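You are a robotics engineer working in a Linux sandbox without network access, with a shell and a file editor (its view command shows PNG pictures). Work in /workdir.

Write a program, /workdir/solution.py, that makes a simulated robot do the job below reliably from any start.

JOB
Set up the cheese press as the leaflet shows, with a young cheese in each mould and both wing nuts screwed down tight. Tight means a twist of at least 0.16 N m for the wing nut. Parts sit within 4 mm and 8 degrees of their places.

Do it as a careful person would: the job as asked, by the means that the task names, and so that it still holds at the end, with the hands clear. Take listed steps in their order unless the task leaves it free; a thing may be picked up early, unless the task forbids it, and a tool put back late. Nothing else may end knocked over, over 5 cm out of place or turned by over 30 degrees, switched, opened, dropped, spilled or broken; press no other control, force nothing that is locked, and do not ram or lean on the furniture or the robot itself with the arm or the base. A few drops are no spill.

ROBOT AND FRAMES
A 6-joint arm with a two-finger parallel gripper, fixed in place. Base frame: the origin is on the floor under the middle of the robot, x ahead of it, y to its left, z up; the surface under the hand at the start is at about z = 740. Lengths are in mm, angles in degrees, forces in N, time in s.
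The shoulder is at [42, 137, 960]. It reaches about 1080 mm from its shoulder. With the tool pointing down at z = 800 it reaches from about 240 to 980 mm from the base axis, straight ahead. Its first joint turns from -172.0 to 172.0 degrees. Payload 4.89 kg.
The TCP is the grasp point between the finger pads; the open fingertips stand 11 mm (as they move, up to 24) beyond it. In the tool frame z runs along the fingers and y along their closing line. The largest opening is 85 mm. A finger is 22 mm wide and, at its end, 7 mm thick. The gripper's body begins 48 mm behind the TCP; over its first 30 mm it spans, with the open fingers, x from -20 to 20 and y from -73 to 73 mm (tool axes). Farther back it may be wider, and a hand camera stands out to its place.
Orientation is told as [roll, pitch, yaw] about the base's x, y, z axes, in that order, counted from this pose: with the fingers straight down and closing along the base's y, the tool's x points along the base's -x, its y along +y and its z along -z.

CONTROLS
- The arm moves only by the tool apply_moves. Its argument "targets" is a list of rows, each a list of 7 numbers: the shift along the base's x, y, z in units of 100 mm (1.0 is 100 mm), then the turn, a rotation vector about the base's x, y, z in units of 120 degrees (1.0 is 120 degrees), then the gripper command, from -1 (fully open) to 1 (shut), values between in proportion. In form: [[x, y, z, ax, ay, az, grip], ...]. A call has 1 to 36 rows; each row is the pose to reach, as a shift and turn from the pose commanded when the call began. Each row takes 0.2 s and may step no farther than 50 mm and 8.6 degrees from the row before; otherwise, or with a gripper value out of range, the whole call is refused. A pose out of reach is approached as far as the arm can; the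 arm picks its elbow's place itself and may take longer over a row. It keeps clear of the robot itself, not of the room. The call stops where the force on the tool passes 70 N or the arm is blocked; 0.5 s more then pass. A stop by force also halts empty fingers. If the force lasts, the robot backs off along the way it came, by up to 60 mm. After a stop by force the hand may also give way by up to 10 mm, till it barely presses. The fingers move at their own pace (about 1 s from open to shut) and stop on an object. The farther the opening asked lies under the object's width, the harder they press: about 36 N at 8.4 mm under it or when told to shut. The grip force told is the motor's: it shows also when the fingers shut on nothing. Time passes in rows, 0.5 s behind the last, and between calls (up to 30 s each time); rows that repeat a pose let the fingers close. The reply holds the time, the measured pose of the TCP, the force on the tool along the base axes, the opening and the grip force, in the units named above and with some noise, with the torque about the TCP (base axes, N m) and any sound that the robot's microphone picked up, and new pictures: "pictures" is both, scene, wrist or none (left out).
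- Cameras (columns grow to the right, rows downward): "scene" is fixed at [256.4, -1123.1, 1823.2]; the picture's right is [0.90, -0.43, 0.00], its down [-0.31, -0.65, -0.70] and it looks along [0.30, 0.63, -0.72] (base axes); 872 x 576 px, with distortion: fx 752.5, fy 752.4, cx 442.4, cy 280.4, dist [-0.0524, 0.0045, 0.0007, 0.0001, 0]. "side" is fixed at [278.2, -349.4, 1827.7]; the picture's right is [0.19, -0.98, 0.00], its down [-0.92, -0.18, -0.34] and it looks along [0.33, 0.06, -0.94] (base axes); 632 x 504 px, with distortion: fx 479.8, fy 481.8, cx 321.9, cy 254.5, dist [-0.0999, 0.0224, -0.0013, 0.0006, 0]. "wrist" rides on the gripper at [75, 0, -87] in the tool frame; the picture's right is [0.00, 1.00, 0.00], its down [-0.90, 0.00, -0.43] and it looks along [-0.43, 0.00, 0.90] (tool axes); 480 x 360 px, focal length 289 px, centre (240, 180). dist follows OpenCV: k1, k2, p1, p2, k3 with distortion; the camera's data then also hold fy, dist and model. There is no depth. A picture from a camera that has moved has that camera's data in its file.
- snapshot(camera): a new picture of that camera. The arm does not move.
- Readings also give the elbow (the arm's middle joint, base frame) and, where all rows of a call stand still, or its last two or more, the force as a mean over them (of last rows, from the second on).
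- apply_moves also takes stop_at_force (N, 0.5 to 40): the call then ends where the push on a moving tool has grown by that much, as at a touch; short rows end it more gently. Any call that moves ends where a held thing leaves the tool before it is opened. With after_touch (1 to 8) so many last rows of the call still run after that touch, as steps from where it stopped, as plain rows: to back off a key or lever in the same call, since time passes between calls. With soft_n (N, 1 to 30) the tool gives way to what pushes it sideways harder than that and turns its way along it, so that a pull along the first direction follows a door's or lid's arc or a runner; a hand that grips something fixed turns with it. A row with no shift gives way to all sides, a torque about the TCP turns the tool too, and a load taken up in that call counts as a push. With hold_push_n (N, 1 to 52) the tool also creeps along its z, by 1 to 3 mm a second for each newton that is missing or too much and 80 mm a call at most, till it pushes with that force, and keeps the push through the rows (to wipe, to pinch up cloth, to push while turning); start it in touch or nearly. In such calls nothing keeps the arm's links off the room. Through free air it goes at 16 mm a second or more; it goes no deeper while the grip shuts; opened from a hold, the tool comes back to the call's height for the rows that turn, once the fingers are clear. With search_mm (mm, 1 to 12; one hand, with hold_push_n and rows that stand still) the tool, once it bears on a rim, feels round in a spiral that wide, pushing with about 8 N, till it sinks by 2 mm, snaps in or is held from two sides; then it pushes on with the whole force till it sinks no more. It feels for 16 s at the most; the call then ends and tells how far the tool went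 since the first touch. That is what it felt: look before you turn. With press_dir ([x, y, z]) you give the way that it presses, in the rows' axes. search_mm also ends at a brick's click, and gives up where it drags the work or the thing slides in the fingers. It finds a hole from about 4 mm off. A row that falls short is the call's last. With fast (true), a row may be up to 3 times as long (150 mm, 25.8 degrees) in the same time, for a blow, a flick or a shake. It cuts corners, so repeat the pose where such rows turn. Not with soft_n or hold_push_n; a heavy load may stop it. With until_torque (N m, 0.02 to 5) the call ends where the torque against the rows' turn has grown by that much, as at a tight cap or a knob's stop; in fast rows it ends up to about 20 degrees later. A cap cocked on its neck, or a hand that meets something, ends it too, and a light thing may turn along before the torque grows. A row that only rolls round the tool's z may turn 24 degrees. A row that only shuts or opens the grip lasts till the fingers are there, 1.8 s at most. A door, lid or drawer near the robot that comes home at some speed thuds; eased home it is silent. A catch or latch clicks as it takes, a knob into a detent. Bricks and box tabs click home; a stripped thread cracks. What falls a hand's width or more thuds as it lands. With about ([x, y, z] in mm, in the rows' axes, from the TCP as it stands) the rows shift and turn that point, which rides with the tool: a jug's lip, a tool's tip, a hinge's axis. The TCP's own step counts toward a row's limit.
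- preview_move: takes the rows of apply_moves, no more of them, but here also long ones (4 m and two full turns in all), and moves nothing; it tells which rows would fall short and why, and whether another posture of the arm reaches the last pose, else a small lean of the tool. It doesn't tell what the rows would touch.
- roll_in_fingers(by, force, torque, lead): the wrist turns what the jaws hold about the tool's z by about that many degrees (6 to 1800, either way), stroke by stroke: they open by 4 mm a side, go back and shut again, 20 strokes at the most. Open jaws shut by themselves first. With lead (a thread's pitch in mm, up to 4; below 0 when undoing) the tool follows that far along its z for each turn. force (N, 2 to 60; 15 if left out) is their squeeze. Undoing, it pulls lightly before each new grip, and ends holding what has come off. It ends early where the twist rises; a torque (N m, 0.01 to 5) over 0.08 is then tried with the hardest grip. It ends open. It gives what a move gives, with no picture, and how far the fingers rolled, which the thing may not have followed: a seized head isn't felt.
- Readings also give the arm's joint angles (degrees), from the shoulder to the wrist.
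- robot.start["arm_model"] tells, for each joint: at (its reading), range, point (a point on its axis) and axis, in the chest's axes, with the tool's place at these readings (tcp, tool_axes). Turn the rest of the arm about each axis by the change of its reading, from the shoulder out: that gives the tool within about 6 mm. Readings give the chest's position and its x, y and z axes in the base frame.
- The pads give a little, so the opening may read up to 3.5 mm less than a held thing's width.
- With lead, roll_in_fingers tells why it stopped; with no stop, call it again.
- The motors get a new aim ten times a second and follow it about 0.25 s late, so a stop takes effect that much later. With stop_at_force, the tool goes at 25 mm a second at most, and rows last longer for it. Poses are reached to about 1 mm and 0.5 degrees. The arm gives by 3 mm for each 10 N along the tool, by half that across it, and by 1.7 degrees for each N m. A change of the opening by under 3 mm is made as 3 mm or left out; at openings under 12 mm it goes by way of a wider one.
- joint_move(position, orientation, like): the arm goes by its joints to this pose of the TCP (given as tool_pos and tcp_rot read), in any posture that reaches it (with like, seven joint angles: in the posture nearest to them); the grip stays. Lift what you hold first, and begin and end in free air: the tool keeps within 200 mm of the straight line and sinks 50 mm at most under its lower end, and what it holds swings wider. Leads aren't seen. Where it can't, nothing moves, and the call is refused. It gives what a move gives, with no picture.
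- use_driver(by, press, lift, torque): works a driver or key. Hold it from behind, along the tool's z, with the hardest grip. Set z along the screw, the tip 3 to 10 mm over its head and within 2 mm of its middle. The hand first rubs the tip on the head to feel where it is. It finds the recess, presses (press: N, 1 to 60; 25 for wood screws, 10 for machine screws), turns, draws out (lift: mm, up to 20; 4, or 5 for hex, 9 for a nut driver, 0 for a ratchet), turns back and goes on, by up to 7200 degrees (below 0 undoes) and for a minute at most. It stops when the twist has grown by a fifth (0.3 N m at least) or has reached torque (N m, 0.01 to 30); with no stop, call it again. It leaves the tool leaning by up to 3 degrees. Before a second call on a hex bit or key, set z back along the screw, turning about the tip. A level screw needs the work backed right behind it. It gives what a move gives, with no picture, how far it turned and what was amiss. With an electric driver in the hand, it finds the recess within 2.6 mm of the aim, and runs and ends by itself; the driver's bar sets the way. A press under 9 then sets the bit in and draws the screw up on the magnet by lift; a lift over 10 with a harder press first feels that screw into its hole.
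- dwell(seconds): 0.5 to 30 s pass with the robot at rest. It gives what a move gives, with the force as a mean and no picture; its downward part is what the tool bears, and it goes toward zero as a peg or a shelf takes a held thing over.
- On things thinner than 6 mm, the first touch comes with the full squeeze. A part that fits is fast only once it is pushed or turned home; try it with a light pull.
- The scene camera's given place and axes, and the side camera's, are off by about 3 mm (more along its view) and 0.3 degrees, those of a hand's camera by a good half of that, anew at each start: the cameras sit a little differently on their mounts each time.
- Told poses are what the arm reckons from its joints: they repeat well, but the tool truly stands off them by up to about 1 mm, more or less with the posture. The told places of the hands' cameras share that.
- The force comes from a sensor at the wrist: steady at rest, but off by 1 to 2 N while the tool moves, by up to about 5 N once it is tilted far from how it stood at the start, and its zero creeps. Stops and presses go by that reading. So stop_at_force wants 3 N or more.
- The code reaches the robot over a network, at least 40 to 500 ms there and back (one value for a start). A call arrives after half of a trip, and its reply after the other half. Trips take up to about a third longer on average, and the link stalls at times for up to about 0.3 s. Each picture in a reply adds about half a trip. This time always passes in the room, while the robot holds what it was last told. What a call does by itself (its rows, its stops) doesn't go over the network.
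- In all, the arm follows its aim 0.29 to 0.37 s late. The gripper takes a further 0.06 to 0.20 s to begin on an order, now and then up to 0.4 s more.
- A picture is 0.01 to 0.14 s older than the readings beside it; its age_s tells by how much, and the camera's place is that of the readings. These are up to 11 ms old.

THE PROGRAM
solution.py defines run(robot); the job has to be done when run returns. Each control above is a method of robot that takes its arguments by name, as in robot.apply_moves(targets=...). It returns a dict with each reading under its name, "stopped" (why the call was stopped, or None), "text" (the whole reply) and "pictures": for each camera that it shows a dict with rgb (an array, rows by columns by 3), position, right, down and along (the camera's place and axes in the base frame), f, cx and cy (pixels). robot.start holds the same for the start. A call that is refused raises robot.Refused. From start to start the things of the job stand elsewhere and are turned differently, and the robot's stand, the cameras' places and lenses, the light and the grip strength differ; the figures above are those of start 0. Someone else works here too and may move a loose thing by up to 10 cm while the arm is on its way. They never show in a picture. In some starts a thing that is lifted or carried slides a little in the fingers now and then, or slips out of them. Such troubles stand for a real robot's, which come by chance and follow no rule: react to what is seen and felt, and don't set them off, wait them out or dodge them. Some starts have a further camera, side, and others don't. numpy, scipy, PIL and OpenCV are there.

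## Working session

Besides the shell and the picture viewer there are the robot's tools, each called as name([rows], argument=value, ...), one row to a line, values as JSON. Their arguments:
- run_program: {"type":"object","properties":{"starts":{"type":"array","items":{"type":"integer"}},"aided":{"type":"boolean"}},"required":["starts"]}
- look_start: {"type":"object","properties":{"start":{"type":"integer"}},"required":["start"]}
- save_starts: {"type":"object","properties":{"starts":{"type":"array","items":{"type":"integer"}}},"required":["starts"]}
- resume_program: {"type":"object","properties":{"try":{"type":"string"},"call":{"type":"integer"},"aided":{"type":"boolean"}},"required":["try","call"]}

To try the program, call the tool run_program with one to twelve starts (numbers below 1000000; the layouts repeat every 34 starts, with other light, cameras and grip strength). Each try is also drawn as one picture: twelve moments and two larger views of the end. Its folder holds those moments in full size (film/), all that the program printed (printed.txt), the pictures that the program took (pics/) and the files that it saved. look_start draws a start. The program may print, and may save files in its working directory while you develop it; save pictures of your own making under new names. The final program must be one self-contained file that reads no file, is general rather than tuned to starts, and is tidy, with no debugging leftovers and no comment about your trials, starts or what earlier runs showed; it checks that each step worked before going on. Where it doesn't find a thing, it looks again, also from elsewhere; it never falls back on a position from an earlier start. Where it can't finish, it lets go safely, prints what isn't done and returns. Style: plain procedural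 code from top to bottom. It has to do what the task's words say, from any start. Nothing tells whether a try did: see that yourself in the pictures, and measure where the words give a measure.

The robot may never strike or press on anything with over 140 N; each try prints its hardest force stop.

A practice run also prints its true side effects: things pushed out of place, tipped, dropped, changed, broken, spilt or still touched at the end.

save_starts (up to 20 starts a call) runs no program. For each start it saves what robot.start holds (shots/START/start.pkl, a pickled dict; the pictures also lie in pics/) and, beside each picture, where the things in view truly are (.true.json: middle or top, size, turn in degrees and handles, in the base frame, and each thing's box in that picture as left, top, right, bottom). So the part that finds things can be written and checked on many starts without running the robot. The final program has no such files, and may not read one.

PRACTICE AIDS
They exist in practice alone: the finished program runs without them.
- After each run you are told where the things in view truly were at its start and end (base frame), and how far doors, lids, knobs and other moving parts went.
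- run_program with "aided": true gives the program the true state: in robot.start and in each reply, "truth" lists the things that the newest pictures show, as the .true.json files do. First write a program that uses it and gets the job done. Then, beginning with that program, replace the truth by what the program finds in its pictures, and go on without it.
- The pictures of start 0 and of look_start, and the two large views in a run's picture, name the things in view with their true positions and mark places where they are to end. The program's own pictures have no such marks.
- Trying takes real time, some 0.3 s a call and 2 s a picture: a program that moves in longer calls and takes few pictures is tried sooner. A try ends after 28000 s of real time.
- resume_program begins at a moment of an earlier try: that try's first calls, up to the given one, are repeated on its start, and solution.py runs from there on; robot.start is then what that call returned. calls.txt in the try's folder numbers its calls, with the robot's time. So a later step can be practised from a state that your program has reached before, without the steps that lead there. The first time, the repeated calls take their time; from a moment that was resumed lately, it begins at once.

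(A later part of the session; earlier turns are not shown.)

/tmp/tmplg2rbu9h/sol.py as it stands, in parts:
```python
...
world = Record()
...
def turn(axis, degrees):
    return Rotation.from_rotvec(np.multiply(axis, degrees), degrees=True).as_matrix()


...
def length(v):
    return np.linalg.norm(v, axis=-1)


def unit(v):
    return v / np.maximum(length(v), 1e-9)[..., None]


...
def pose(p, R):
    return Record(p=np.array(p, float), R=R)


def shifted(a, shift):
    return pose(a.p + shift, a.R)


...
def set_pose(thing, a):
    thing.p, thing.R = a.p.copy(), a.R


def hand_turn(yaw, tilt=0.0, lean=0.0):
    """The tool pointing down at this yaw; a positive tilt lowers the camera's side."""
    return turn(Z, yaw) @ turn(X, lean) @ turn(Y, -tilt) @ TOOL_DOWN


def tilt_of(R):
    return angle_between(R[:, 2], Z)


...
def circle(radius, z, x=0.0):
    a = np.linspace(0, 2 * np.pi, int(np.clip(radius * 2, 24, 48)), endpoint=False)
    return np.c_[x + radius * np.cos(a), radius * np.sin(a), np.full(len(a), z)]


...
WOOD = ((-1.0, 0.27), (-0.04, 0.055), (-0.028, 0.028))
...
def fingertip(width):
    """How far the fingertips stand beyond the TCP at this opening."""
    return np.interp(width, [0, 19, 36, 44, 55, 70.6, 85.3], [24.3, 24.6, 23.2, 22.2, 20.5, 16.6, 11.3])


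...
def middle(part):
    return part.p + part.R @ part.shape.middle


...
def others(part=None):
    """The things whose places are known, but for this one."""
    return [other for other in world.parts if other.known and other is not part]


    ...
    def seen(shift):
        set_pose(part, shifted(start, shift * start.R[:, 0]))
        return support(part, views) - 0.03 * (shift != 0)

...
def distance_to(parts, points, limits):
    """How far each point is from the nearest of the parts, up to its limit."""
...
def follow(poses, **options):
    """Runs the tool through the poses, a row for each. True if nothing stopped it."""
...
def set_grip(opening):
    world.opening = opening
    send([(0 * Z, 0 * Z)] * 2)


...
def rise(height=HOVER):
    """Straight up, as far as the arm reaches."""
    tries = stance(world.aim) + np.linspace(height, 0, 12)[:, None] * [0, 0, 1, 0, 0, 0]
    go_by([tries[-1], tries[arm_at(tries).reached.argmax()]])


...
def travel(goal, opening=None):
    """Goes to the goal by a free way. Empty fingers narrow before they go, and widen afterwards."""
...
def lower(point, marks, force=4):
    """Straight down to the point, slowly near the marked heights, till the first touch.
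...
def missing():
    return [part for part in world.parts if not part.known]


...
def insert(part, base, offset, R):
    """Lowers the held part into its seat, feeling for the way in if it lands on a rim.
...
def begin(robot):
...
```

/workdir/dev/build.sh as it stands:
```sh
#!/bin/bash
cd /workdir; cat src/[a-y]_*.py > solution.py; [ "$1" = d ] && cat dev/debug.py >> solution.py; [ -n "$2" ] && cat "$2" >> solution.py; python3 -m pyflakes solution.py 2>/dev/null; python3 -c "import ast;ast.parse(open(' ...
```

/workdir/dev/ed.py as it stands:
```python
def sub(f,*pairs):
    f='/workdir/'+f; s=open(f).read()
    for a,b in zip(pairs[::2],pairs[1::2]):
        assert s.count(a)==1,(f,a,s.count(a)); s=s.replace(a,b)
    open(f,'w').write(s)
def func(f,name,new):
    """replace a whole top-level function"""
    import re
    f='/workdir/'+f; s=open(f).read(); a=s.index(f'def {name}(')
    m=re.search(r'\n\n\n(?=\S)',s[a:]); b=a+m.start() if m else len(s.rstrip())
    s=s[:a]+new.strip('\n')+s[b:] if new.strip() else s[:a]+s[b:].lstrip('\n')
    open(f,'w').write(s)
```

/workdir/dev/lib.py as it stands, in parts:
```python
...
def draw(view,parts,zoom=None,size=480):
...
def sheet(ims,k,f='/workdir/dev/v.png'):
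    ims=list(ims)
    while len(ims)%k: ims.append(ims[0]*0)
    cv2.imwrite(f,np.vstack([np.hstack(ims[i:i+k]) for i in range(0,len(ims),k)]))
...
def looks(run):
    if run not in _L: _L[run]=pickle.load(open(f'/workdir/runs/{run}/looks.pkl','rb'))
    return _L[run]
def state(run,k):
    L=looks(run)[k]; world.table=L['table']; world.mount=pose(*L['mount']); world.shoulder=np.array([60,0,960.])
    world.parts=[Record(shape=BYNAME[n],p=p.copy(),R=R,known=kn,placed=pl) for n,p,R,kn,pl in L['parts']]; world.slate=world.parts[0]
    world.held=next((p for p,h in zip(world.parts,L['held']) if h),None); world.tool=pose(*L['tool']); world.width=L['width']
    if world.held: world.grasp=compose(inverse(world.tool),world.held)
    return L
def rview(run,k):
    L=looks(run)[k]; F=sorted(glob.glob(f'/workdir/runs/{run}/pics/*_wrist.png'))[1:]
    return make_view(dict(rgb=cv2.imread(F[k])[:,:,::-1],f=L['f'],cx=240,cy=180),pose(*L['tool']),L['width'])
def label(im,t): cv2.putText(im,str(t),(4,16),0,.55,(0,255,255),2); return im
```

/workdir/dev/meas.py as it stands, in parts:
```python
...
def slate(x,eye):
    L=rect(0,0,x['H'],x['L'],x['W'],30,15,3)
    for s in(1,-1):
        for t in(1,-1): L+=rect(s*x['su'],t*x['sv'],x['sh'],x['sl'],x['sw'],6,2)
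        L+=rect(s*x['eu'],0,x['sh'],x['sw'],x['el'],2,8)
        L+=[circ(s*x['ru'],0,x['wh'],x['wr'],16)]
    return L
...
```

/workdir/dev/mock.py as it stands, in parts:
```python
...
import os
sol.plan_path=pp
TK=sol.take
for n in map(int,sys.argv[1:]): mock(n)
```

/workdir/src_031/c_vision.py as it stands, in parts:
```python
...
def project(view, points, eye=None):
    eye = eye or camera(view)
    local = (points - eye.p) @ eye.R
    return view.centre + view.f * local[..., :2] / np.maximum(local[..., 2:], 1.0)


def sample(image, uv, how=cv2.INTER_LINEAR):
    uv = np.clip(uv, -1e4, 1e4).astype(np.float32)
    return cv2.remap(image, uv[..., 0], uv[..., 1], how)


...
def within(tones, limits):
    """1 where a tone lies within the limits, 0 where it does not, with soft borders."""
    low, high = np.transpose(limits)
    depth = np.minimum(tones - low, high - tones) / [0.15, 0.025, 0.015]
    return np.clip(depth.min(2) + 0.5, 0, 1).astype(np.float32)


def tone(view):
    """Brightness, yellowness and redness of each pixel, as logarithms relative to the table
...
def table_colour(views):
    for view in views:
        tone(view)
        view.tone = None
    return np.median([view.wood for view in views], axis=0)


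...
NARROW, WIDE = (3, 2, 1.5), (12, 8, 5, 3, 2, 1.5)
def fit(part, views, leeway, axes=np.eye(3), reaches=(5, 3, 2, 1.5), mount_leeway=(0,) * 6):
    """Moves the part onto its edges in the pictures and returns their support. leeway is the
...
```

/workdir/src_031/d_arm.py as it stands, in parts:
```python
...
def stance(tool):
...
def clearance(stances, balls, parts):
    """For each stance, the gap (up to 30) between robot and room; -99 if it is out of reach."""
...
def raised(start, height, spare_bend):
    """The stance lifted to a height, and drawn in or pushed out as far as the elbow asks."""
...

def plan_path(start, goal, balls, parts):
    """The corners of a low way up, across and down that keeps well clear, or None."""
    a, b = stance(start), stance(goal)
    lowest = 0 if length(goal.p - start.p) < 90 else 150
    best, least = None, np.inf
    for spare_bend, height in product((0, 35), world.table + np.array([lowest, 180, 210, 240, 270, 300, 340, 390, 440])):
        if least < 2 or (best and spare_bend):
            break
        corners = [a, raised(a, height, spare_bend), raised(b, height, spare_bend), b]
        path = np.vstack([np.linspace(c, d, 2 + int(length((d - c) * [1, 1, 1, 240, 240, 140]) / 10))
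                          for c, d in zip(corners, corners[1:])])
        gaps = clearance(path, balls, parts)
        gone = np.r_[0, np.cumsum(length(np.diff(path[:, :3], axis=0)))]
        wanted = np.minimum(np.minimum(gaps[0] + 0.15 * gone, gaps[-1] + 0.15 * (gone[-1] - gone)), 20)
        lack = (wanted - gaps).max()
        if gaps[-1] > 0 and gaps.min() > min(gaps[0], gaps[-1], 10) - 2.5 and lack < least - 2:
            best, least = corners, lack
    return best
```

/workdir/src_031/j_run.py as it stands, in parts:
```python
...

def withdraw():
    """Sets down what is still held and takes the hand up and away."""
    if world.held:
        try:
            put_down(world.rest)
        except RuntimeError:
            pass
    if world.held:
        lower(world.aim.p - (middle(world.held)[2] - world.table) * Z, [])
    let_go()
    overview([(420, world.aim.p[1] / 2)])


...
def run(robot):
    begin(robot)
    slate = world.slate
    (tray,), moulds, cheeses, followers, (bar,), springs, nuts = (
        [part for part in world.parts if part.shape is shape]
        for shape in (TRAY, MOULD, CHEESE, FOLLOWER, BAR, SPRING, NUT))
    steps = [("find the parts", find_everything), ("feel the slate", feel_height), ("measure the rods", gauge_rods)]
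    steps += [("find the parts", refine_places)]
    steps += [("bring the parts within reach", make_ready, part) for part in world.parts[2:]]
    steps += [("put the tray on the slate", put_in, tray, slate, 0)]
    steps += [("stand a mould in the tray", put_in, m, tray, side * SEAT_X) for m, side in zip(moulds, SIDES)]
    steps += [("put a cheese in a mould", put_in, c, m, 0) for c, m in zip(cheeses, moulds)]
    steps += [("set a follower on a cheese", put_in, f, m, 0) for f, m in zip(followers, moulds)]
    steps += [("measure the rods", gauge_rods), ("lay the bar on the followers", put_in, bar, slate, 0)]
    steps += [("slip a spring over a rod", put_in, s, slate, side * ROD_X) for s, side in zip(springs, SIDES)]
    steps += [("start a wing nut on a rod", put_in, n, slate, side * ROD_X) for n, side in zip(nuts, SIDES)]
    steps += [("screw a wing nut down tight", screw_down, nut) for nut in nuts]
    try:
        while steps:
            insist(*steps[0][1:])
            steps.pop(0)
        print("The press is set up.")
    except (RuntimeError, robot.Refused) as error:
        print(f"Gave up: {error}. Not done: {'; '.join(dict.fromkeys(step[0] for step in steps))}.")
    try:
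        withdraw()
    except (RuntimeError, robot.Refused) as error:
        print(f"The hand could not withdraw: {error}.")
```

```bash
cd /workdir; python3 - <<'EOF'
import glob,re,collections
tot=collections.Counter(); lost=collections.Counter(); rows=[]
for d in sorted(glob.glob('/workdir/runs/02[2-7]_start*')+glob.glob('/workdir/runs/03[013]_start*')):
    try: L=open(d+'/log.txt').read().split('\n')
    except: continue
    seq=[]; cur=None
    for l in L:
        if l.startswith('take '):
            cur=dict(n=l.split()[1] if l.split()[1]!='wing' else 'nut',lost=False,f=None,slid=0,t0=None); seq.append(cur)
        m=re.search(r' t([\d.]+) n(\d+).* w ([\d.]+) ([-\d.]+)',l)
        if cur and m:
            if m.group(2)=='3' and cur['f'] is None: cur['f']=last; cur['t0']=float(m.group(1))
            last=float(m.group(4)); cur['t']=float(m.group(1))
        if cur and l.startswith('!!') and 'left the fingers' in l and not cur['lost']: cur['lost']=True; cur['dt']=cur['t']-(cur['t0'] or cur['t'])
    for c in seq:
        tot[c['n']]+=1; lost[c['n']]+=c['lost']
        if c['n']=='cheese' and c['f']: rows.append((c['f'],c['lost']))
    if any(c['lost'] for c in seq): print(d[14:],' '.join((c['n'][:3].upper()+f"({c['f']},{c['dt']:.0f}s)" if c['lost'] else c['n'][0]) for c in seq))
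print({k:(lost[k],tot[k]) for k in tot})
import numpy as np
R=np.array(rows)
for a,b in ((0,3.8),(3.8,4.3),(4.3,4.8),(4.8,5.5),(5.5,6.5),(6.5,20)):
    s=R[(R[:,0]>=a)&(R[:,0]<b)]; print(a,b,len(s),int(s[:,1].sum()))
EOF
```

```text
022_start47 b f n n s NUT(0.1,7s) n t m m c CHE(0.1,13s) c f f b s s n n
022_start52 f n MOU(0.2,9s) m n n n n
022_start56 b f n s n t m m c c f f b s SPR(0.1,12s) s s n n
022_start64 m FOL(0.1,9s) f n n t m m c c f f BAR(0.0,9s) b s s n n
022_start74 n s n t MOU(0.0,7s) m m m m m
022_start95 f n n n n t m m c CHE(0.0,14s) c f f b s s
023_start121 c n n n n t m m c CHE(0.1,14s) c f f b SPR(0.1,8s) s s n n
023_start125 n c n t m m c c f f b s s s s s s s SPR(0.0,7s) s s
023_start130 b f n n n n t MOU(0.1,9s) m m c c f f b s SPR(0.0,10s) s s s n n
023_start52 FOL(0.1,14s) f
023_start93 m s n s n t m MOU(0.2,10s) m c c f f
023_start95 FOL(0.1,6s) f n n n n t m m m c c f f b s s n n
024_start140 n n n f n t m m CHE(0.1,13s) c c f f b s s n n
024_start141 n n t MOU(0.0,7s) m m CHE(0.1,12s) c c f f b s s n n
024_start143 n n t m m m c c f f b SPR(0.1,8s) s s n n
024_start93 MOU(0.1,14s) s n s n t m m m c c f f b s s n n
026_start183 b f NUT(0.1,9s) n n n s n t m m CHE(0.1,12s) c c c f f b s s n n
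026_start195 s n m s n TRA(0.1,12s) t m m c c f f b s s n n
027_start10 m n n t t m m c c f f b SPR(0.1,17s) s
027_start12 n n t t m m c c f f b s s NUT(0.0,16s) n n n NUT(0.0,18s) n n n
027_start14 n n t MOU(0.1,15s) m m MOU(0.1,14s) m m CHE(0.0,7s) CHE(0.1,18s) c c CHE(0.1,19s) c c c
027_start15 f n n t m m c c f f b s s NUT(0.1,16s) n
027_start2 CHE(0.1,10s) n n t m m c c f f b SPR(0.1,15s) s s s
027_start20 f n n t m m c c FOL(0.2,15s) f f FOL(0.1,15s) f f BAR(0.1,15s) b SPR(0.0,14s) s s SPR(0.2,15s) SPR(0.1,8s)
027_start24 n n t m m c c f f b s s NUT(0.1,16s) n n n n NUT(0.1,18s) n n
027_start26 n c n t m m c c FOL(0.0,16s)
027_start32 n n t m m CHE(0.0,21s) c c c FOL(0.0,16s) f f f FOL(0.1,17s) f f f f BAR(0.1,16s) b SPR(0.0,16s) s s s SPR(0.2,16s) s s s NUT(0.0,17s) n n NUT(0.1,20s) n n n
027_start4 f n n n n n n n t m m c c f f BAR(0.1,14s) b SPR(0.0,15s) s s s s s SPR(0.0,15s) s s s
027_start5 n n t MOU(0.1,11s) m MOU(0.1,8s)
027_start7 n n t m m CHE(0.1,20s) c c CHE(0.0,21s)
030_start15 f n n t m m c c f f BAR(0.1,15s) b SPR(0.1,15s)
030_start2 CHE(0.0,11s) n n n n t m m c c f f b SPR(0.1,15s) SPR(0.0,13s) s SPR(0.0,9s)
030_start24 n n n n t m m CHE(0.1,20s) CHE(0.0,19s) FOL(0.1,16s) FOL(0.1,17s) BAR(0.0,16s) b SPR(0.1,16s) s s SPR(0.1,16s) NUT(0.1,16s) n n n n NUT(0.0,17s) n
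031_start204 n n n t m m m CHE(0.1,12s) CHE(0.0,10s) CHE(0.0,10s) c c f f b s s n n
031_start208 n f n t m m c c FOL(0.1,10s) f f f b s s n n
031_start209 n n t m m CHE(0.0,15s) c c CHE(0.1,47s) CHE(0.0,47s) f
031_start218 n n t m m m c c f FOL(0.1,9s) f b s s n n
033_start204 n n n t m m CHE(0.0,14s) CHE(0.0,10s) c CHE(0.0,14s) CHE(0.1,14s)
033_start221 b n n TRA(0.1,8s) t m m c c f f b s s n NUT(0.0,10s) n n
033_start230 c n NUT(0.1,7s) n t m m CHE(0.1,12s) c c f f b s s n n
{'bar': (6, 99), 'follower': (12, 210), 'nut': (13, 401), 'spring': (20, 216), 'tray': (2, 90), 'mould': (10, 211), 'cheese': (27, 215)}
0 3.8 124 14
3.8 4.3 0 0
4.3 4.8 0 0
4.8 5.5 0 0
5.5 6.5 0 0
6.5 20 0 0
```

```bash
cd /workdir; python3 - <<'EOF'
import glob,re,collections,numpy as np
D=collections.defaultdict(list)
for d in sorted(glob.glob('/workdir/runs/02[2-6]_start*')+glob.glob('/workdir/runs/03[13]_start*')):
    try: L=open(d+'/log.txt').read().split('\n')
    except: continue
    n=None; seq=[]
    for l in L:
        if l.startswith('take '): n=l.split()[1]; plain='tilt0 c0' in l; first=True; ins=False
        if l.startswith('insert'): ins=True
        m=re.search(r'check_grasp support ([\d.]+)/([\d.]+) grasp (\[.*?\])',l)
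        if m and plain and first and ins:
            D[n].append((d[14:],eval(m.group(3))[2])); first=False
S=collections.defaultdict(list)
for n,v in D.items():
    for grp in ([x for x in v if not x[0].startswith('033')],[x for x in v if x[0].startswith('033')]):
        z=np.array([x[1] for x in grp]); med=np.median(z)
        s=[(r,round(a-med,1)) for r,a in grp if abs(a-med)>1.6]
        print(n,len(grp),'median',med,'slides',len(s),[x[1] for x in s])
        for r,a in s: S[r].append(f'{n[:3]}{a}')
print(dict(S))
EOF
```

```text
tray 58 median 31.0 slides 10 [np.float64(5.3), np.float64(11.6), np.float64(5.1), np.float64(12.8), np.float64(6.3), np.float64(5.1), np.float64(6.2), np.float64(2.5), np.float64(5.2), np.float64(2.9)]
tray 12 median 31.1 slides 1 [np.float64(2.0)]
mould 119 median 64.3 slides 5 [np.float64(2.6), np.float64(1.6), np.float64(2.9), np.float64(3.7), np.float64(4.3)]
mould 24 median 64.35 slides 0 []
cheese 116 median 45.3 slides 3 [np.float64(2.0), np.float64(5.1), np.float64(5.2)]
cheese 23 median 39.2 slides 0 []
follower 113 median 60.1 slides 4 [np.float64(3.2), np.float64(10.2), np.float64(4.7), np.float64(4.9)]
follower 22 median 60.1 slides 0 []
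bar 55 median 26.4 slides 1 [np.float64(2.0)]
bar 11 median 26.4 slides 0 []
spring 115 median 38.7 slides 4 [np.float64(3.4), np.float64(2.1), np.float64(1.7), np.float64(10.5)]
spring 22 median 38.7 slides 0 []
wing 109 median 30.5 slides 0 []
wing 23 median 30.6 slides 0 []
{'022_start47': ['tra5.3'], '022_start80': ['tra11.6'], '022_start95': ['tra5.1', 'spr2.1'], '024_start125': ['tra12.8', 'mou1.6'], '024_start52': ['tra6.3', 'mou3.7'], '024_start93': ['tra5.1', 'fol4.9'], '026_start171': ['tra6.2'], '026_start178': ['tra2.5'], '026_start195': ['tra5.2', 'mou4.3'], '031_start216': ['tra2.9', 'che5.2'], '033_start219': ['tra2.0'], '022_start89': ['mou2.6'], '024_start143': ['mou2.9'], '023_start93': ['che2.0'], '023_start95': ['che5.1', 'spr1.7'], '023_start130': ['fol3.2'], '023_start134': ['fol10.2'], '024_start140': ['fol4.7'], '023_start125': ['bar2.0'], '022_start93': ['spr3.4'], '031_start218': ['spr10.5']}
```

```bash
cd /workdir/dev; cat > t37.py <<'EOF'
from lib import *
import re
for d in sorted(glob.glob('/workdir/runs/02[0-6]_start*')+glob.glob('/workdir/runs/03[13]_start*')):
    run=d.split('/')[-1]
    try: L=open(d+'/log.txt').read().split('\n'); LL=looks(run)
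    except: continue
    k=0; prev=None; cur=None; t0=None; mv=0
    for i,l in enumerate(L):
        if l.startswith('take '): n=l.split()[1]; done=False; t0=None; phase='take'; rows=0
        if l.startswith(('insert','put_down')): phase=l.split()[0]
        if 'LOOK' in l: k=int(l.split()[-1])
        m=re.search(r' t([\d.]+) n(\d+).*? (\[.*?\]) \[.* w ([\d.]+) ([-\d.]+)(.*)',l)
        if m: prev,cur=cur,m
        if l.startswith('!!') and 'left the fingers' in l and not done:
            done=True; P=LL[k]['parts'][0]; s=pose(P[1],P[2]); q=(np.array(eval(cur.group(3)))-s.p)@s.R; q0=(np.array(eval(prev.group(3)))-s.p)@s.R
            r=re.search(r'row (\d+)',cur.group(6))
            nxt=[x for x in L[i:i+60] if x.startswith('  detect '+n)]
            print(run,n,phase,'from',q0.round(),'at',q.round(),'row',r and r.group(1),'/',cur.group(2),'F',prev.group(5),'|',nxt[0][9:70] if nxt else '')
EOF
python3 t37.py
```

```text
022_start47 wing take from [-218.  -77.   25.] at [-218.  -77.   55.] row 3 / 3 F 37.9 | wing nut [([878.7, 139.7, 753.3], 10, 123)]
022_start47 cheese insert from [-256.  182.   75.] at [ 43.   0. 179.] row 17 / 20 F 3.5 | cheese [([587.6, 313.4, 739.4], 0, 0)]
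022_start52 mould take from [283.  10.  64.] at [284.  11.  94.] row 3 / 3 F 19.6 | mould [([734.1, 661.2, 740.3], 0, 0)]
022_start56 spring insert from [140. 184.  69.] at [140. 182. 211.] row 8 / 15 F 16.7 | spring [([541.0, 351.8, 749.5], 114, 90)]
022_start64 follower take from [  78. -174.   60.] at [  78. -175.   89.] row 3 / 3 F 38.5 | follower [([943.3, 356.0, 739.4], 0, 0)]
022_start64 bar take from [ -25. -105.   26.] at [ -26. -105.   56.] row 3 / 3 F 38.7 | bar [([888.1, 250.1, 739.4], 90, 0)]
022_start74 mould take from [-133.  130.   65.] at [-133.  131.   94.] row 3 / 3 F 17.5 | mould []
022_start95 cheese insert from [-357.   11.   75.] at [-356.   11.  232.] row 6 / 26 F 4.2 | cheese [([758.7, -153.0, 739.0], 0, 0)]
023_start121 cheese insert from [-282.  202.   75.] at [ 28.  11. 180.] row 16 / 21 F 3.6 | cheese [([441.0, 439.2, 739.4], 0, 0)]
023_start121 spring take from [342. 140.  39.] at [342. 140.  68.] row 3 / 3 F 17.5 | spring [([575.4, 733.8, 739.4], 0, 0)]
023_start125 spring take from [-115.   -0.  193.] at [-115.    0.  222.] row 3 / 3 F 26.3 | spring []
023_start130 mould insert from [-261.   68.   94.] at [-261.   68.  291.] row 7 / 24 F 22.1 | mould [([681.2, 42.5, 739.0], 0, 0)]
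023_start130 spring insert from [ 64. 131.  69.] at [ 66. 128. 240.] row 8 / 14 F 22.6 | spring [([544.4, 355.9, 749.0], 121, 90)]
023_start52 follower put_down from [ 224. -165.   85.] at [-248.  109.  221.] row 32 / 36 F 32.9 | follower [([620.8, 173.4, 768.3], -156, 105)]
023_start93 mould insert from [-243. -104.   94.] at [-120.  -39.  300.] row 13 / 23 F 19.7 | mould [([895.1, 48.4, 739.8], 0, 0)]
023_start95 follower take from [ 342. -137.   58.] at [ 342. -137.   88.] row 3 / 3 F 25.9 | follower [([845.3, 570.5, 739.1], 0, 0)]
024_start140 cheese insert from [272.  25.  75.] at [ 93.  10. 270.] row 14 / 24 F 4.8 | cheese [([645.4, 497.5, 739.9], 0, 0)]
024_start141 mould take from [232. -90.  65.] at [233. -91.  94.] row 3 / 3 F 17.8 | mould [([764.8, 483.3, 739.8], 0, 0)]
024_start141 cheese insert from [-229.   44.   75.] at [-229.   43.  269.] row 8 / 24 F 4.1 | cheese [([654.9, 30.4, 739.8], 0, 0)]
024_start143 spring take from [367. 100.  38.] at [368. 100.  68.] row 3 / 3 F 18.6 | spring [([605.0, 589.2, 739.7], 0, 0)]
024_start93 mould put_down from [ 223. -102.   95.] at [-75. 178.  89.] row 28 / 28 F 19.8 | mould [([626.3, 192.9, 739.8], 0, 0)]
026_start183 wing put_down from [326.  10.  57.] at [327.   9. 141.] row 5 / 25 F 42.4 | wing nut [([763.6, 682.6, 749.4], -153, 90)]
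026_start183 cheese insert from [-255.  181.   75.] at [-45.  -0. 269.] row 18 / 24 F 4.2 | cheese [([664.5, 145.7, 765.5], 100, 90)]
026_start195 tray insert from [128. 223.  61.] at [ 82. 128. 241.] row 14 / 31 F 22.3 | tray [([611.0, 341.2, 739.3], -5, 0)]
031_start204 cheese insert from [ 235. -286.   75.] at [ 202. -252.  152.] row 8 / 17 F 4.6 | cheese [([906.1, 17.6, 739.2], 0, 0)]
031_start204 cheese take from [ 229. -300.   45.] at [ 229. -300.   75.] row 3 / 3 F 3.7 | cheese [([906.5, 16.6, 739.2], 0, 0)]
031_start204 cheese take from [ 227. -301.   45.] at [ 227. -300.   75.] row 3 / 3 F 4.1 | cheese [([907.3, 14.9, 739.2], 0, 0)]
031_start208 follower insert from [-284.   60.   90.] at [-284.   60.  252.] row 5 / 21 F 22.6 | follower [([570.8, 70.0, 739.6], 0, 0)]
031_start209 cheese insert from [-228.   45.   75.] at [ -2.   7. 270.] row 15 / 24 F 4.4 | cheese []
031_start209 cheese insert from [-17.  33. 250.] at [-59.  42. 250.] row 11 / 11 F 4.1 | cheese [([394.5, 184.3, 739.9], 0, 0)]
031_start209 cheese insert from [-16.  32. 251.] at [-56.  41. 250.] row 10 / 11 F 3.4 | cheese []
031_start218 follower insert from [127. 137.  90.] at [127. 137. 180.] row 5 / 12 F 25.8 | follower [([481.6, 105.0, 739.4], 0, 0)]
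033_start204 cheese insert from [ 235. -285.   69.] at [ 31. -78. 160.] row 13 / 17 F 4.2 | cheese [([728.7, -97.9, 739.2], 0, 0)]
033_start204 cheese take from [  92. -137.   39.] at [  92. -137.   69.] row 3 / 3 F 4.2 | cheese [([723.7, -108.5, 739.2], 0, 0)]
033_start204 cheese insert from [-418.  -66.   70.] at [-417.  -66.  265.] row 7 / 28 F 5.0 | cheese [([615.0, -595.9, 739.2], 0, 0)]
033_start204 cheese insert from [-416.  -85.   70.] at [-37. -15. 270.] row 19 / 28 F 4.2 | cheese []
033_start221 tray take from [-78. 253.  31.] at [-78. 253.  61.] row 3 / 3 F 18.7 | tray [([503.0, 78.2, 739.7], 105, 0)]
033_start221 wing insert from [-198.  142.   60.] at [-197.  142.  210.] row 7 / 29 F 22.8 | wing nut [([666.5, -82.4, 753.6], -74, 123)]
033_start230 wing take from [ 72. 260.  26.] at [ 72. 260.  55.] row 3 / 3 F 21.6 | wing nut [([370.9, 447.6, 749.3], 49, 90)]
033_start230 cheese insert from [163. 210.  69.] at [164. 209. 150.] row 5 / 15 F 3.9 | cheese [([445.6, 527.8, 739.5], 0, 0)]
```

```bash
cd /workdir; cat > dev/hold.py <<'EOF'

# ---- practice: does the cheese's hold depend on the squeeze?
def run(robot):
    begin(robot)
    world.wall = 2000
    def where(r, near):
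        T = [t for t in r["truth"] if "cheese" in t["name"].split()[-1]]
        return min(T, key=lambda t: length(np.array(t["centre"]) - near)) if T else None
    c = np.array(where(robot.start, np.array([600, -300, 760]))["centre"])
    for k in range(18):
        want = (3.8, 6.2, 12)[k % 3]
        for _ in range(2):
            goal = pose([c[0], c[1], 740 + 18 + fingertip(51)], hand_turn(0))
            travel(shifted(goal, (230 if k == 0 else 70) * Z), 70)
            t = where(robot.snapshot(camera="wrist"), c); c = np.array(t["centre"])
        if t["tilt"] > 10 and t["tilt"] < 170: return print("toppled")
        lower(goal.p, [])
        w = 49.6; set_grip(w)
        while world.reading["finger_force"] < want and w > 42:
            w -= np.clip((want + 0.4 - world.reading["finger_force"]) / 3.3, 0.3, 1.5); set_grip(w + 6); set_grip(w)
        f = world.reading["finger_force"]; a = world.aim
        out = unit((world.shoulder - a.p) * [1, 1, 0])
        follow([shifted(a, h * Z + d * out) for h, d in [(10, 0), (30, 0), (45, 0), (45, 15), (45, 45), (45, 60), (45, 45), (45, 15), (45, 0), (45, 15), (45, 45), (45, 60), (45, 45), (45, 15), (45, 0), (45, 15), (45, 45), (45, 60), (45, 45), (45, 15), (45, 0), (45, 0), (45, 0)]])
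        kept = world.reading["finger_force"] > 1.5 and not world.reading["stopped"]
        r = robot.snapshot(camera="wrist")
        print(k, f, "kept" if kept else "LOST", round(where(r, c)["centre"][2] - 805, 1), world.reading["contact_force"][2], world.reading["stopped"] or "")
        if kept: lower(a.p - 1 * Z, [a.p[2]])
        set_grip(70); rise()
EOF
dev/build.sh p dev/hold.py
```

```text
1617 solution.py
```

run_program(starts=[204,209], aided=true)

```text
start 204: the program ran to its end; ended at 523 s after 283 calls; force stops 0; side effects: none; picture: runs/034_start204/film.png
truly, at the start (base frame, mm): cheese press slate middle [581.0, -173.0, 834.0], turned -97.0 degrees; whey tray middle [635.0, 123.0, 750.0], turned -119.0 degrees; cheese mould middle [388.0, 3.0, 775.0], turned 64.0 degrees; young cheese middle [893.0, 26.0, 760.0], turned -47.0 degrees; beech follower middle [462.0, 140.0, 768.0], turned -154.0 degrees; press spring middle [421.0, -122.0, 756.0], turned 176.0 degrees; cheese mould middle [534.0, -489.0, 775.0], turned -130.0 degrees; young cheese middle [596.0, -595.0, 760.0], turned 113.0 degrees; beech follower middle [432.0, -317.0, 768.0], turned -32.0 degrees; press spring middle [631.0, -418.0, 756.0], turned -22.0 degrees; oak press bar middle [741.0, -268.0, 748.0], turned -105.0 degrees; wing nut middle [755.0, -56.0, 749.0], turned -19.0 degrees; wing nut middle [530.0, -394.0, 749.0], turned 63.0 degrees
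truly, at the end (base frame, mm): cheese press slate middle [581.0, -173.0, 834.0], turned -97.0 degrees; whey tray middle [635.0, 123.0, 750.0], turned -119.0 degrees; cheese mould middle [388.0, 3.0, 775.0], turned 64.0 degrees; young cheese middle [893.0, 26.0, 760.0], turned -47.0 degrees; beech follower middle [462.0, 140.0, 768.0], turned -154.0 degrees; press spring middle [421.0, -122.0, 756.0], turned 176.0 degrees; cheese mould middle [530.0, -482.0, 775.0], turned -128.0 degrees; young cheese middle [579.0, -590.0, 760.0], turned 117.0 degrees; beech follower middle [432.0, -317.0, 768.0], turned -32.0 degrees; press spring middle [631.0, -418.0, 756.0], turned -22.0 degrees; oak press bar middle [741.0, -268.0, 748.0], turned -105.0 degrees; wing nut middle [755.0, -56.0, 749.0], turned -19.0 degrees; wing nut middle [530.0, -394.0, 749.0], turned 63.0 degrees; cheese press leaflet middle [917.0, -529.0, 873.0], turned -91.0 degrees
0 4.6 kept 0.0 -0.7 
1 6.9 kept -7.0 -0.5 
2 12.6 kept 0.0 -0.8 
3 4.4 kept 0.0 -0.4 
4 6.6 kept -1.0 -1.7 
5 12.9 kept -6.0 -0.6 
6 4.2 kept 0.0 -1.4 
7 6.7 kept 0.0 -0.9 
8 12.2 kept -1.0 -0.8 
9 4.1 kept -1.0 -1.0 
10 7.5 kept 0.0 -0.8 
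11 12.1 kept 0.0 -1.6 
12 3.9 kept 0.0 -1.3 
13 7.2 LOST -45.0 0.6 stopped in row 7: the held thing left the tool; the commanded pose is now the measured one
14 12.2 kept 0.0 -1.0 
15 4.3 kept 0.0 -0.8 
16 7.2 kept 0.0 -1.2 
17 12.1 kept 0.0 -1.2

start 209: the program ran to its end; ended at 571 s after 289 calls; force stops 0; side effects: none; picture: runs/034_start209/film.png
truly, at the start (base frame, mm): cheese press slate middle [673.0, 250.0, 834.0], turned -90.0 degrees; whey tray middle [434.0, 336.0, 750.0], turned -2.0 degrees; cheese mould middle [764.0, 482.0, 775.0], turned -70.0 degrees; young cheese middle [492.0, 636.0, 760.0], turned 34.0 degrees; beech follower middle [426.0, 460.0, 768.0], turned 81.0 degrees; press spring middle [561.0, 256.0, 756.0], turned 145.0 degrees; cheese mould middle [461.0, 136.0, 775.0], turned -32.0 degrees; young cheese middle [629.0, 21.0, 760.0], turned 60.0 degrees; beech follower middle [509.0, -116.0, 768.0], turned 159.0 degrees; press spring middle [630.0, -114.0, 756.0], turned -112.0 degrees; oak press bar middle [850.0, 418.0, 748.0], turned -90.0 degrees; wing nut middle [661.0, 584.0, 749.0], turned 25.0 degrees; wing nut middle [720.0, -65.0, 749.0], turned 69.0 degrees
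truly, at the end (base frame, mm): cheese press slate middle [673.0, 250.0, 834.0], turned -90.0 degrees; whey tray middle [434.0, 336.0, 750.0], turned -2.0 degrees; cheese mould middle [764.0, 482.0, 775.0], turned -70.0 degrees; young cheese middle [492.0, 636.0, 760.0], turned 34.0 degrees; beech follower middle [426.0, 460.0, 768.0], turned 81.0 degrees; press spring middle [561.0, 256.0, 756.0], turned 145.0 degrees; cheese mould middle [461.0, 136.0, 775.0], turned -32.0 degrees; young cheese middle [578.0, 13.0, 760.0], turned 63.0 degrees; beech follower middle [509.0, -116.0, 768.0], turned 159.0 degrees; press spring middle [630.0, -114.0, 756.0], turned -112.0 degrees; oak press bar middle [850.0, 418.0, 748.0], turned -90.0 degrees; wing nut middle [661.0, 584.0, 749.0], turned 25.0 degrees; wing nut middle [720.0, -65.0, 749.0], turned 69.0 degrees; cheese press leaflet middle [922.0, -50.0, 873.0], turned -101.0 degrees
0 4.3 kept 0.0 -0.9 
1 8.8 kept 0.0 -1.0 
2 13.7 kept -1.0 -1.1 
3 4.9 kept 0.0 -0.8 
4 8.4 kept 0.0 -1.4 
5 14.3 kept -4.0 -0.6 
6 5.6 kept 0.0 -0.9 
7 8.3 kept -1.0 -0.8 
8 13.9 kept 0.0 -1.4 
9 5.8 kept 0.0 -1.3 
10 8.2 kept 0.0 -1.3 
11 14.3 kept 0.0 -1.5 
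12 5.0 kept 0.0 -1.3 
13 8.3 kept 0.0 -1.4 
14 14.0 kept 0.0 -1.7 
15 5.2 LOST -5.0 -1.5 stopped in row 18: the held thing left the tool; the commanded pose is now the measured one
16 6.3 kept -1.0 -2.0 
17 13.9 kept -1.0 -1.6
```

```bash
cd /workdir; rm -rf src_033; cp -r src src_033; python3 - <<'EOF'
import sys; sys.path.insert(0,'/workdir/dev')
from ed import *
func('src/d_arm.py','plan_path','''
def ways(a, b, height, spare_bend):
    """Ways up to a height, across and down: the straight one, then, for a load, some that come in from a side."""
    up, down = raised(a, height, spare_bend), raised(b, height, spare_bend)
    yield [a, up, down, b]
    if world.held and length((up - down)[:2]) > 130:
        for corner in sorted(down + np.c_[circle(110, 0)[::4], np.zeros((12, 3))], key=lambda c: length((c - up)[:3]))[:7]:
            yield [a, up, corner, down, b]


def plan_path(start, goal, balls, parts):
    """The corners of a low way that keeps well clear, or None."""
    a, b = stance(start), stance(goal)
    lowest = 0 if length(goal.p - start.p) < 90 else 150
    best, least = None, np.inf
    for spare_bend, height in product((0, 35), world.table + np.array([lowest, 180, 210, 240, 270, 300, 340, 390, 440])):
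        for corners in ways(a, b, height, spare_bend):
            if least < 2 or (best and spare_bend):
                return best
            path = np.vstack([np.linspace(c, d, 2 + int(length((d - c) * [1, 1, 1, 240, 240, 140]) / 10))
                              for c, d in zip(corners, corners[1:])])
            gaps = clearance(path, balls, parts)
            gone = np.r_[0, np.cumsum(length(np.diff(path[:, :3], axis=0)))]
            wanted = np.minimum(np.minimum(gaps[0] + 0.15 * gone, gaps[-1] + 0.15 * (gone[-1] - gone)), 20)
            lack = (wanted - gaps).max()
            if gaps[-1] > 0 and gaps.min() > min(gaps[0], gaps[-1], 10) - 2.5 and lack < least - 2:
                best, least = corners, lack
    return best
''')
sub('src/j_run.py','''def withdraw():''','''def share_out(tray, pairs):
    """Gives each end of the press the nearer part of each pair, so that none is carried across it."""
    along = world.slate.R[:, 0]
    if tray.R[:, 0] @ along < 0:
        tray.R = tray.R @ turn(Z, 180)
    for pair in pairs:
        for part, place in zip(pair, sorted((pose(p.p, p.R) for p in pair), key=lambda a: a.p @ along)):
            set_pose(part, place)


def withdraw():''',
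'''    steps += [("stand a mould''','''    steps += [("sort the parts", share_out, tray, (moulds, cheeses, followers, springs, nuts))]
    steps += [("stand a mould''')
EOF
cd dev; python3 - <<'EOF'
s=open('mock.py').read()
s=s.replace("sol.plan_path=pp\n","""sol.plan_path=pp
GB=sol.go_by; HT=[]
def gb(c):
    if world.held and length((c[0]-c[-1])[:2])>100: HT.append((world.held.shape.name[-4:],round(max(x[2] for x in c)-740),len(c)))
    GB(c)
sol.go_by=gb
""")
s+="""if os.environ.get('H'):
    for n in sorted({h[0] for h in HT}): a=np.array([h[1:] for h in HT if h[0]==n]); print(n,len(a),np.percentile(a[:,0],[10,50,75,90,100]),'via',(a[:,1]==5).sum())
"""
open('mock.py','w').write(s)
EOF
(H=1 OMP_NUM_THREADS=1 timeout 560 python3 mock.py $(seq 0 16) > m1.txt 2>&1 &  H=1 OMP_NUM_THREADS=1 timeout 560 python3 mock.py $(seq 17 33) > m2.txt 2>&1; wait); cat m1.txt m2.txt | grep -E "!!|via|Error|\[[0-9]+s" | cut -c1-200; cat m1.txt m2.txt | grep -c sim
```

```text
 nut 53 [150. 243. 243. 243. 243.] via 33
bar 18 [239.  239.5 240.  240.  240. ] via 9
eese 36 [164. 164. 164. 164. 210.] via 32
ould 38 [150. 150. 180. 180. 180.] via 31
ower 38 [185. 185. 185. 185. 270.] via 35
ring 37 [252. 252. 252. 252. 440.] via 28
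tray 17 [150. 150. 240. 240. 240.] via 10
22 sim 544s calls 216 pics 95 cpu 28 bar:-20L0>0/w36/c8/g13 ower:-60L10>0/w28/c58/g1 [13s] ring:28L0>0/w20/c11/g27  nut:0L0>32/w44/c19/g11  nut:30L0>0/w44/c12/g8
 nut 48 [150. 243. 243. 243. 243.] via 36
bar 21 [239. 240. 240. 240. 240.] via 9
eese 37 [164. 164. 164. 164. 180.] via 33
ould 37 [150. 150. 180. 180. 300.] via 30
ower 42 [180.5 185.  185.  185.  440. ] via 37
ring 33 [252. 252. 252. 252. 252.] via 25
tray 17 [150. 150. 240. 240. 240.] via 10
34
```

```bash
cd /workdir/dev; cat drop2.py; cat > t38.py <<'EOF'
from lib import *
import re
ims=[]
for d in sorted(glob.glob('/workdir/runs/02[2-9]_start*')+glob.glob('/workdir/runs/03[013]_start*')):
    run=d.split('/')[-1]
    try: L=open(d+'/log.txt').read().split('\n'); LL=looks(run)
    except: continue
    k=0; last=None; seen=set()
    for i,l in enumerate(L):
        if 'LOOK' in l: k=int(l.split()[-1])
        if l.startswith('recover'): k0=k
        if l.startswith('search_table') and i>60:
            miss=[p[0] for p in LL[k]['parts'] if not p[3] and p[0]!='leaflet']
            j=next((j for j in range(i,len(L)) if L[j].startswith(('put_','recover','take','screw'))),len(L)-1)
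            kk=next((int(x.split()[-1]) for x in L[j:] if 'LOOK' in x),len(LL)-1)
            still=[p[0] for p in LL[kk]['parts'] if not p[3] and p[0]!='leaflet']
            if still and tuple(still) not in seen:
                seen.add(tuple(still)); s=LL[k]['parts'][0]
                T=[(((np.array(t['centre'])-s[1])@s[2]).round().tolist(),t['tilt']) for t in (LL[k]['truth'] or []) if t['name'].split()[-1]==still[0].split()[-1]]
                print(run,k0+1,k,still,T)
EOF
python3 t38.py
```

```text
# ---- practice harness: lets the carried part go over the press, to try the recovery
_F = Record(armed=False, step=-1, seen=[], rng=None, first=0)
_put_in2, _send2, _insert2, _recover2 = put_in, send, insert, recover
def put_in(part, base, offset):
    if _F.rng is None:
        seed = int(abs(world.slate.p[:2]).sum() * 1000) % 100000
        _F.rng = np.random.default_rng(seed); _F.first = 1
    if not any(p is part for p in _F.seen):
        _F.seen.append(part); _F.step += 1; _F.todo = _F.step >= _F.first
    if _F.step > 3: raise world.robot.Refused("enough")
    if _F.step == 3: _F.todo = False
    return _put_in2(part, base, offset)
def insert(*a):
    _F.armed, _F.todo = _F.todo, False
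    try: return _insert2(*a)
    finally: _F.armed = False
def send(steps, **options):
    if _F.armed and world.held and not options and len(steps) > 5:
        P = np.array([middle(world.held) + s for s, _ in steps]); L = (P - world.slate.p) @ world.slate.R
        over = np.flatnonzero((abs(L[:, 0]) < 150) & (abs(L[:, 1]) < 75) & (np.arange(len(P)) > 2))
        if len(over):
            k = int(_F.rng.choice(over[:5])); _F.armed = False
            g = lambda w: 1 - 2 * min(w, OPEN) / OPEN
            rows = [[*map(float, (*s / 100, *r / 120, g(world.opening if i < k else world.width + 12)))] for i, (s, r) in enumerate(steps[:k + 2])]
            note(world.robot.apply_moves(targets=rows)); world.aim = world.tool
            note(world.robot.dwell(seconds=3))
            print(f"DROP {world.held.shape.name} step {_F.step} call {_D.calls} at {_r(L[k], 0)}")
            _F.report = world.held.shape.name
            return False
    return _send2(steps, **options)
def recover():
    try: _recover2()
    finally:
        if getattr(_F, "report", None):
            T = [t for t in (_D.truth or []) if t["name"].split()[-1] == _F.report.split()[-1]]
            print("  truth", [(_r((np.array(t["centre"]) - world.slate.p) @ world.slate.R, 0), t["tilt"]) for t in T], "missing", [p.shape.name for p in missing()])
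            _F.report = None
def insist(action, *arguments):
    for world.mishaps in range(6):
        try:
            if world.mishaps:
                recover()
            return action(*arguments)
        except RuntimeError as error:
            print(f"T: {error}.")
            if not getattr(_F, "report", None) and any(p.shape is not LEAFLET for p in missing()) and world.mishaps: break
    raise RuntimeError("stop")
def screw_down(nut): pass
023_start93 87 89 ['slate', 'wing nut', 'wing nut'] [([1.0, -1.0, 94.0], 0)]
027_start26 58 60 ['follower'] [([-32.0, -93.0, 32.0], 76), ([-247.0, -21.0, 28.0], 0)]
027_start7 65 67 ['cheese'] [([83.0, 2.0, 118.0], 19), ([-45.0, 0.0, 54.0], 180)]
028_start0 40 42 ['mould'] [([151.0, 214.0, 35.0], 0), ([-55.0, 241.0, -705.0], 0)]
028_start11 50 52 ['mould'] [([-24.0, 10.0, 71.0], 0), ([-247.0, 94.0, 35.0], 0)]
028_start14 33 35 ['mould'] [([249.0, 152.0, 35.0], 0), ([11.0, 7.0, 66.0], 90)]
028_start19 65 67 ['mould'] [([17.0, -24.0, 71.0], 68), ([-45.0, -1.0, 66.0], 0)]
028_start3 48 50 ['mould'] [([-45.0, 0.0, 65.0], 0), ([-264.0, 152.0, 35.0], 0)]
028_start5 33 35 ['mould'] [([45.0, -1.0, 65.0], 0), ([-114.0, 212.0, 35.0], 0)]
028_start8 51 53 ['mould'] [([46.0, -0.0, 65.0], 0), ([-258.0, 34.0, 35.0], 0)]
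030_start15 87 89 ['spring'] [([322.0, 114.0, 16.0], 0), ([-119.0, 15.0, 162.0], 0)]
030_start2 92 94 ['spring'] [([180.0, 90.0, 16.0], 0), ([-116.0, 1.0, 162.0], 0)]
030_start24 54 56 ['cheese'] [([44.0, -1.0, 55.0], 0), ([-188.0, 259.0, 21.0], 0)]
030_start24 106 108 ['follower'] [([44.0, -1.0, 103.0], 0), ([-265.0, 201.0, 29.0], 0)]
030_start24 199 201 ['spring'] [([116.0, -1.0, 163.0], 0), ([-116.0, -1.0, 163.0], 180)]
031_start209 43 45 ['cheese'] []
031_start209 151 153 ['follower'] []
033_start204 73 75 ['cheese'] []
```

```bash
cd /workdir; cat >> src/c_vision.py <<'EOF'
def find_astray(part, views):
    """Finds a part that has stayed on the press or leans on it, however it lies: where its colour
    gathers in space, its edges are fitted from many turns. True if they are borne out."""
    shape, slate = part.shape, world.slate
    grid = slate.p + np.mgrid[-190:191:5, -110:111:5, 10:200:5].reshape(3, -1, 39 * 45).transpose(1, 2, 0) @ slate.R.T
    alike = [other for other in others() if other.shape.colour is shape.colour]
    votes = 0
    for view in views:
        own = within(tone(view), shape.colour) * (1 - within(tone(view), WOOD)) * view.clear
        votes = votes + sample(own, project(view, grid)) / len(views)
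    heat = ndimage.gaussian_filter(votes.reshape(77, 45, 38) ** 2, shape.size / 20)


EOF
python3 - <<'EOF'
import sys; sys.path.insert(0,'/workdir/dev')
from ed import *
func('src/c_vision.py','find_astray','''
def find_astray(part, views):
    """Finds a part that has stayed on the press or leans on it, however it lies: where its colour
    gathers in space, its edges are fitted from many turns. True if they are borne out."""
    shape = part.shape
    grid = world.slate.p + np.mgrid[-190:191:5, -110:111:5, 10:200:5].T @ world.slate.R.T
    votes = 0
    for view in views:
        own = within(tone(view), shape.colour) * (1 - within(tone(view), WOOD)) * view.clear
        votes = votes + np.array([sample(own, project(view, level)) for level in grid])
    heat = ndimage.gaussian_filter(votes ** 3 * (distance_to(others(), grid, 5) > 2), np.median(shape.size) / 20)
    peaks = np.argwhere(heat == ndimage.maximum_filter(heat, 7))
    rests = [*shape.rests, turn(X, 25), turn(X, 55)] if shape.round else shape.rests
    fits = []
    for peak, rest in product(sorted(map(tuple, peaks), key=lambda peak: -heat[peak])[:2], rests):
        for yaw in shape.yaws if abs(rest[2, 2]) > 0.99 else range(0, 360, 30):
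            R = turn(Z, yaw) @ rest
            set_pose(part, pose(grid[peak] - R @ shape.middle, R))
            fits.append((fit(part, views, (6, 6, 6, 12, 12, 12), reaches=WIDE), pose(part.p, part.R)))
    seen, best = max(fits, key=lambda f: f[0])
    set_pose(part, best)
    DBG.append((seen, [grid[p] for p in sorted(map(tuple, peaks), key=lambda peak: -heat[peak])[:3]], sorted(f[0] for f in fits)[::-1][:6]))
    return seen > 0.6
''')
EOF
tail -c 200 src/c_vision.py | cat -A | tail -4
cd dev; cat > t39.py <<'EOF'
from lib import *
sol.DBG=[]
C=[('027_start26',[58,59,60],'follower'),('027_start7',[65,66,67],'cheese'),('028_start11',[50,51,52],'mould'),('028_start14',[33,34,35],'mould'),('028_start19',[65,66,67],'mould'),
('028_start3',[48,49,50],'mould'),('028_start0',[40,41,42],'mould'),('030_start15',[87,88,89],'spring'),('030_start2',[92,93,94],'spring'),('030_start24',[54,55,56],'cheese'),('030_start24',[106,107,108],'follower'),('031_start209',[43,44,45],'cheese'),('033_start204',[73,74,75],'cheese')]
ims=[]
for run,ks,n in C[int(sys.argv[1])::2]:
    world.wood=None; state(run,1); world.wood=table_colour([rview(run,j) for j in range(1,7)])
    L=state(run,ks[-1]); V=[rview(run,k) for k in ks]; p=[p for p in missing() if p.shape.name==n][0]; t=time.time()
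    ok=find_astray(p,V); s=world.slate; loc=lambda q:((np.array(q)-s.p)@s.R).round().astype(int).tolist()
    T=[(loc(t['centre']),t['tilt']) for t in (L['truth'] or []) if t['name'].split()[-1]==n]; T.sort(key=lambda t:length(np.array(t[0])))
    d=sol.DBG[-1]; print(run,n,ok,np.round(d[2],2),loc(middle(p)),round(tilt_of(p.R)),'true',T[:2],'peaks',[loc(q) for q in d[1]],f'{time.time()-t:.0f}s',flush=True)
    ims+=[label(draw(v,[p],p,200),run[2:]) for v in V]
sheet(ims,3,f'v{sys.argv[1]}.png')
EOF
export OMP_NUM_THREADS=1; (timeout 550 python3 t39.py 0 > m1.txt 2>&1 & timeout 550 python3 t39.py 1 > m2.txt 2>&1; wait); cat m1.txt m2.txt
```

```text
    DBG.append((seen, [grid[p] for p in sorted(map(tuple, peaks), key=lambda peak: -heat[peak])[:3]], sorted(f[0] for f in fits)[::-1][:6]))$
    return seen > 0.6$
$
$
027_start26 follower False [0.44 0.42 0.4  0.39 0.38 0.36] [-35, -106, 23] 10 true [([-32, -93, 32], 76), ([-247, -21, 28], 0)] peaks [[-35, -110, 40], [-190, 35, 160], [-105, 60, 195]] 14s
028_start11 mould False [0.57 0.56 0.55 0.55 0.54 0.54] [-61, 6, 48] 93 true [([-24, 10, 71], 0), ([-247, 94, 35], 0)] peaks [[10, 5, 70], [-60, 5, 70], [-190, -110, 130]] 15s
028_start19 mould True [0.93 0.52 0.51 0.5  0.5  0.47] [18, -25, 71] 112 true [([17, -24, 71], 68), ([-45, -1, 66], 0)] peaks [[20, -10, 85], [-85, 30, 65], [-70, -35, 55]] 12s
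028_start0 mould False [0.54 0.53 0.49 0.46 0.46 0.44] [-2, 11, 74] 61 true [([151, 214, 35], 0), ([-55, 241, -705], 0)] peaks [[-5, 15, 75], [-160, -110, 170], [-155, -50, 105]] 13s
030_start2 spring True [0.65 0.62 0.62 0.6  0.6  0.6 ] [13, 33, 72] 73 true [([-116, 1, 162], 0), ([180, 90, 16], 0)] peaks [[-155, -110, 65], [5, 35, 90], [-190, -110, 130]] 11s
030_start24 follower True [0.85 0.72 0.68 0.68 0.66 0.62] [44, -1, 103] 0 true [([44, -1, 103], 0), ([-265, 201, 29], 0)] peaks [[45, 0, 120], [70, -30, 50], [75, -70, 10]] 12s
033_start204 cheese True [0.91 0.91 0.9  0.89 0.61 0.6 ] [-44, 0, 110] 90 true [] peaks [[-40, 0, 125], [-5, 30, 50], [-35, -40, 60]] 10s
027_start7 cheese True [0.95 0.95 0.95 0.95 0.95 0.95] [83, 2, 119] 19 true [([-45, 0, 54], 180), ([83, 2, 118], 19)] peaks [[85, 0, 120], [-15, 20, 115], [0, -25, 55]] 11s
028_start14 mould False [0.59 0.58 0.55 0.51 0.51 0.51] [22, 12, 73] 94 true [([11, 7, 66], 90), ([249, 152, 35], 0)] peaks [[-45, 15, 75], [20, 10, 75], [-160, -110, 135]] 13s
028_start3 mould True [0.61 0.58 0.56 0.49 0.49 0.48] [25, 6, 67] 60 true [([-45, 0, 65], 0), ([-264, 152, 35], 0)] peaks [[25, 10, 70], [-20, 15, 90], [-190, -110, 130]] 14s
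030_start15 spring True [0.88 0.88 0.78 0.76 0.75 0.75] [21, 32, 63] 83 true [([-119, 15, 162], 0), ([322, 114, 16], 0)] peaks [[-160, -110, 175], [15, 35, 75], [-70, 35, 85]] 11s
030_start24 cheese True [0.73 0.69 0.68 0.67 0.66 0.66] [44, -2, 99] 33 true [([44, -1, 55], 0), ([-188, 259, 21], 0)] peaks [[40, 5, 120], [-95, -110, 130], [60, -35, 65]] 12s
031_start209 cheese False [0.52 0.48 0.47 0.47 0.47 0.46] [-193, -110, 99] 46 true [] peaks [[-145, -110, 135], [-190, -110, 105], [5, 110, 45]] 10s
```

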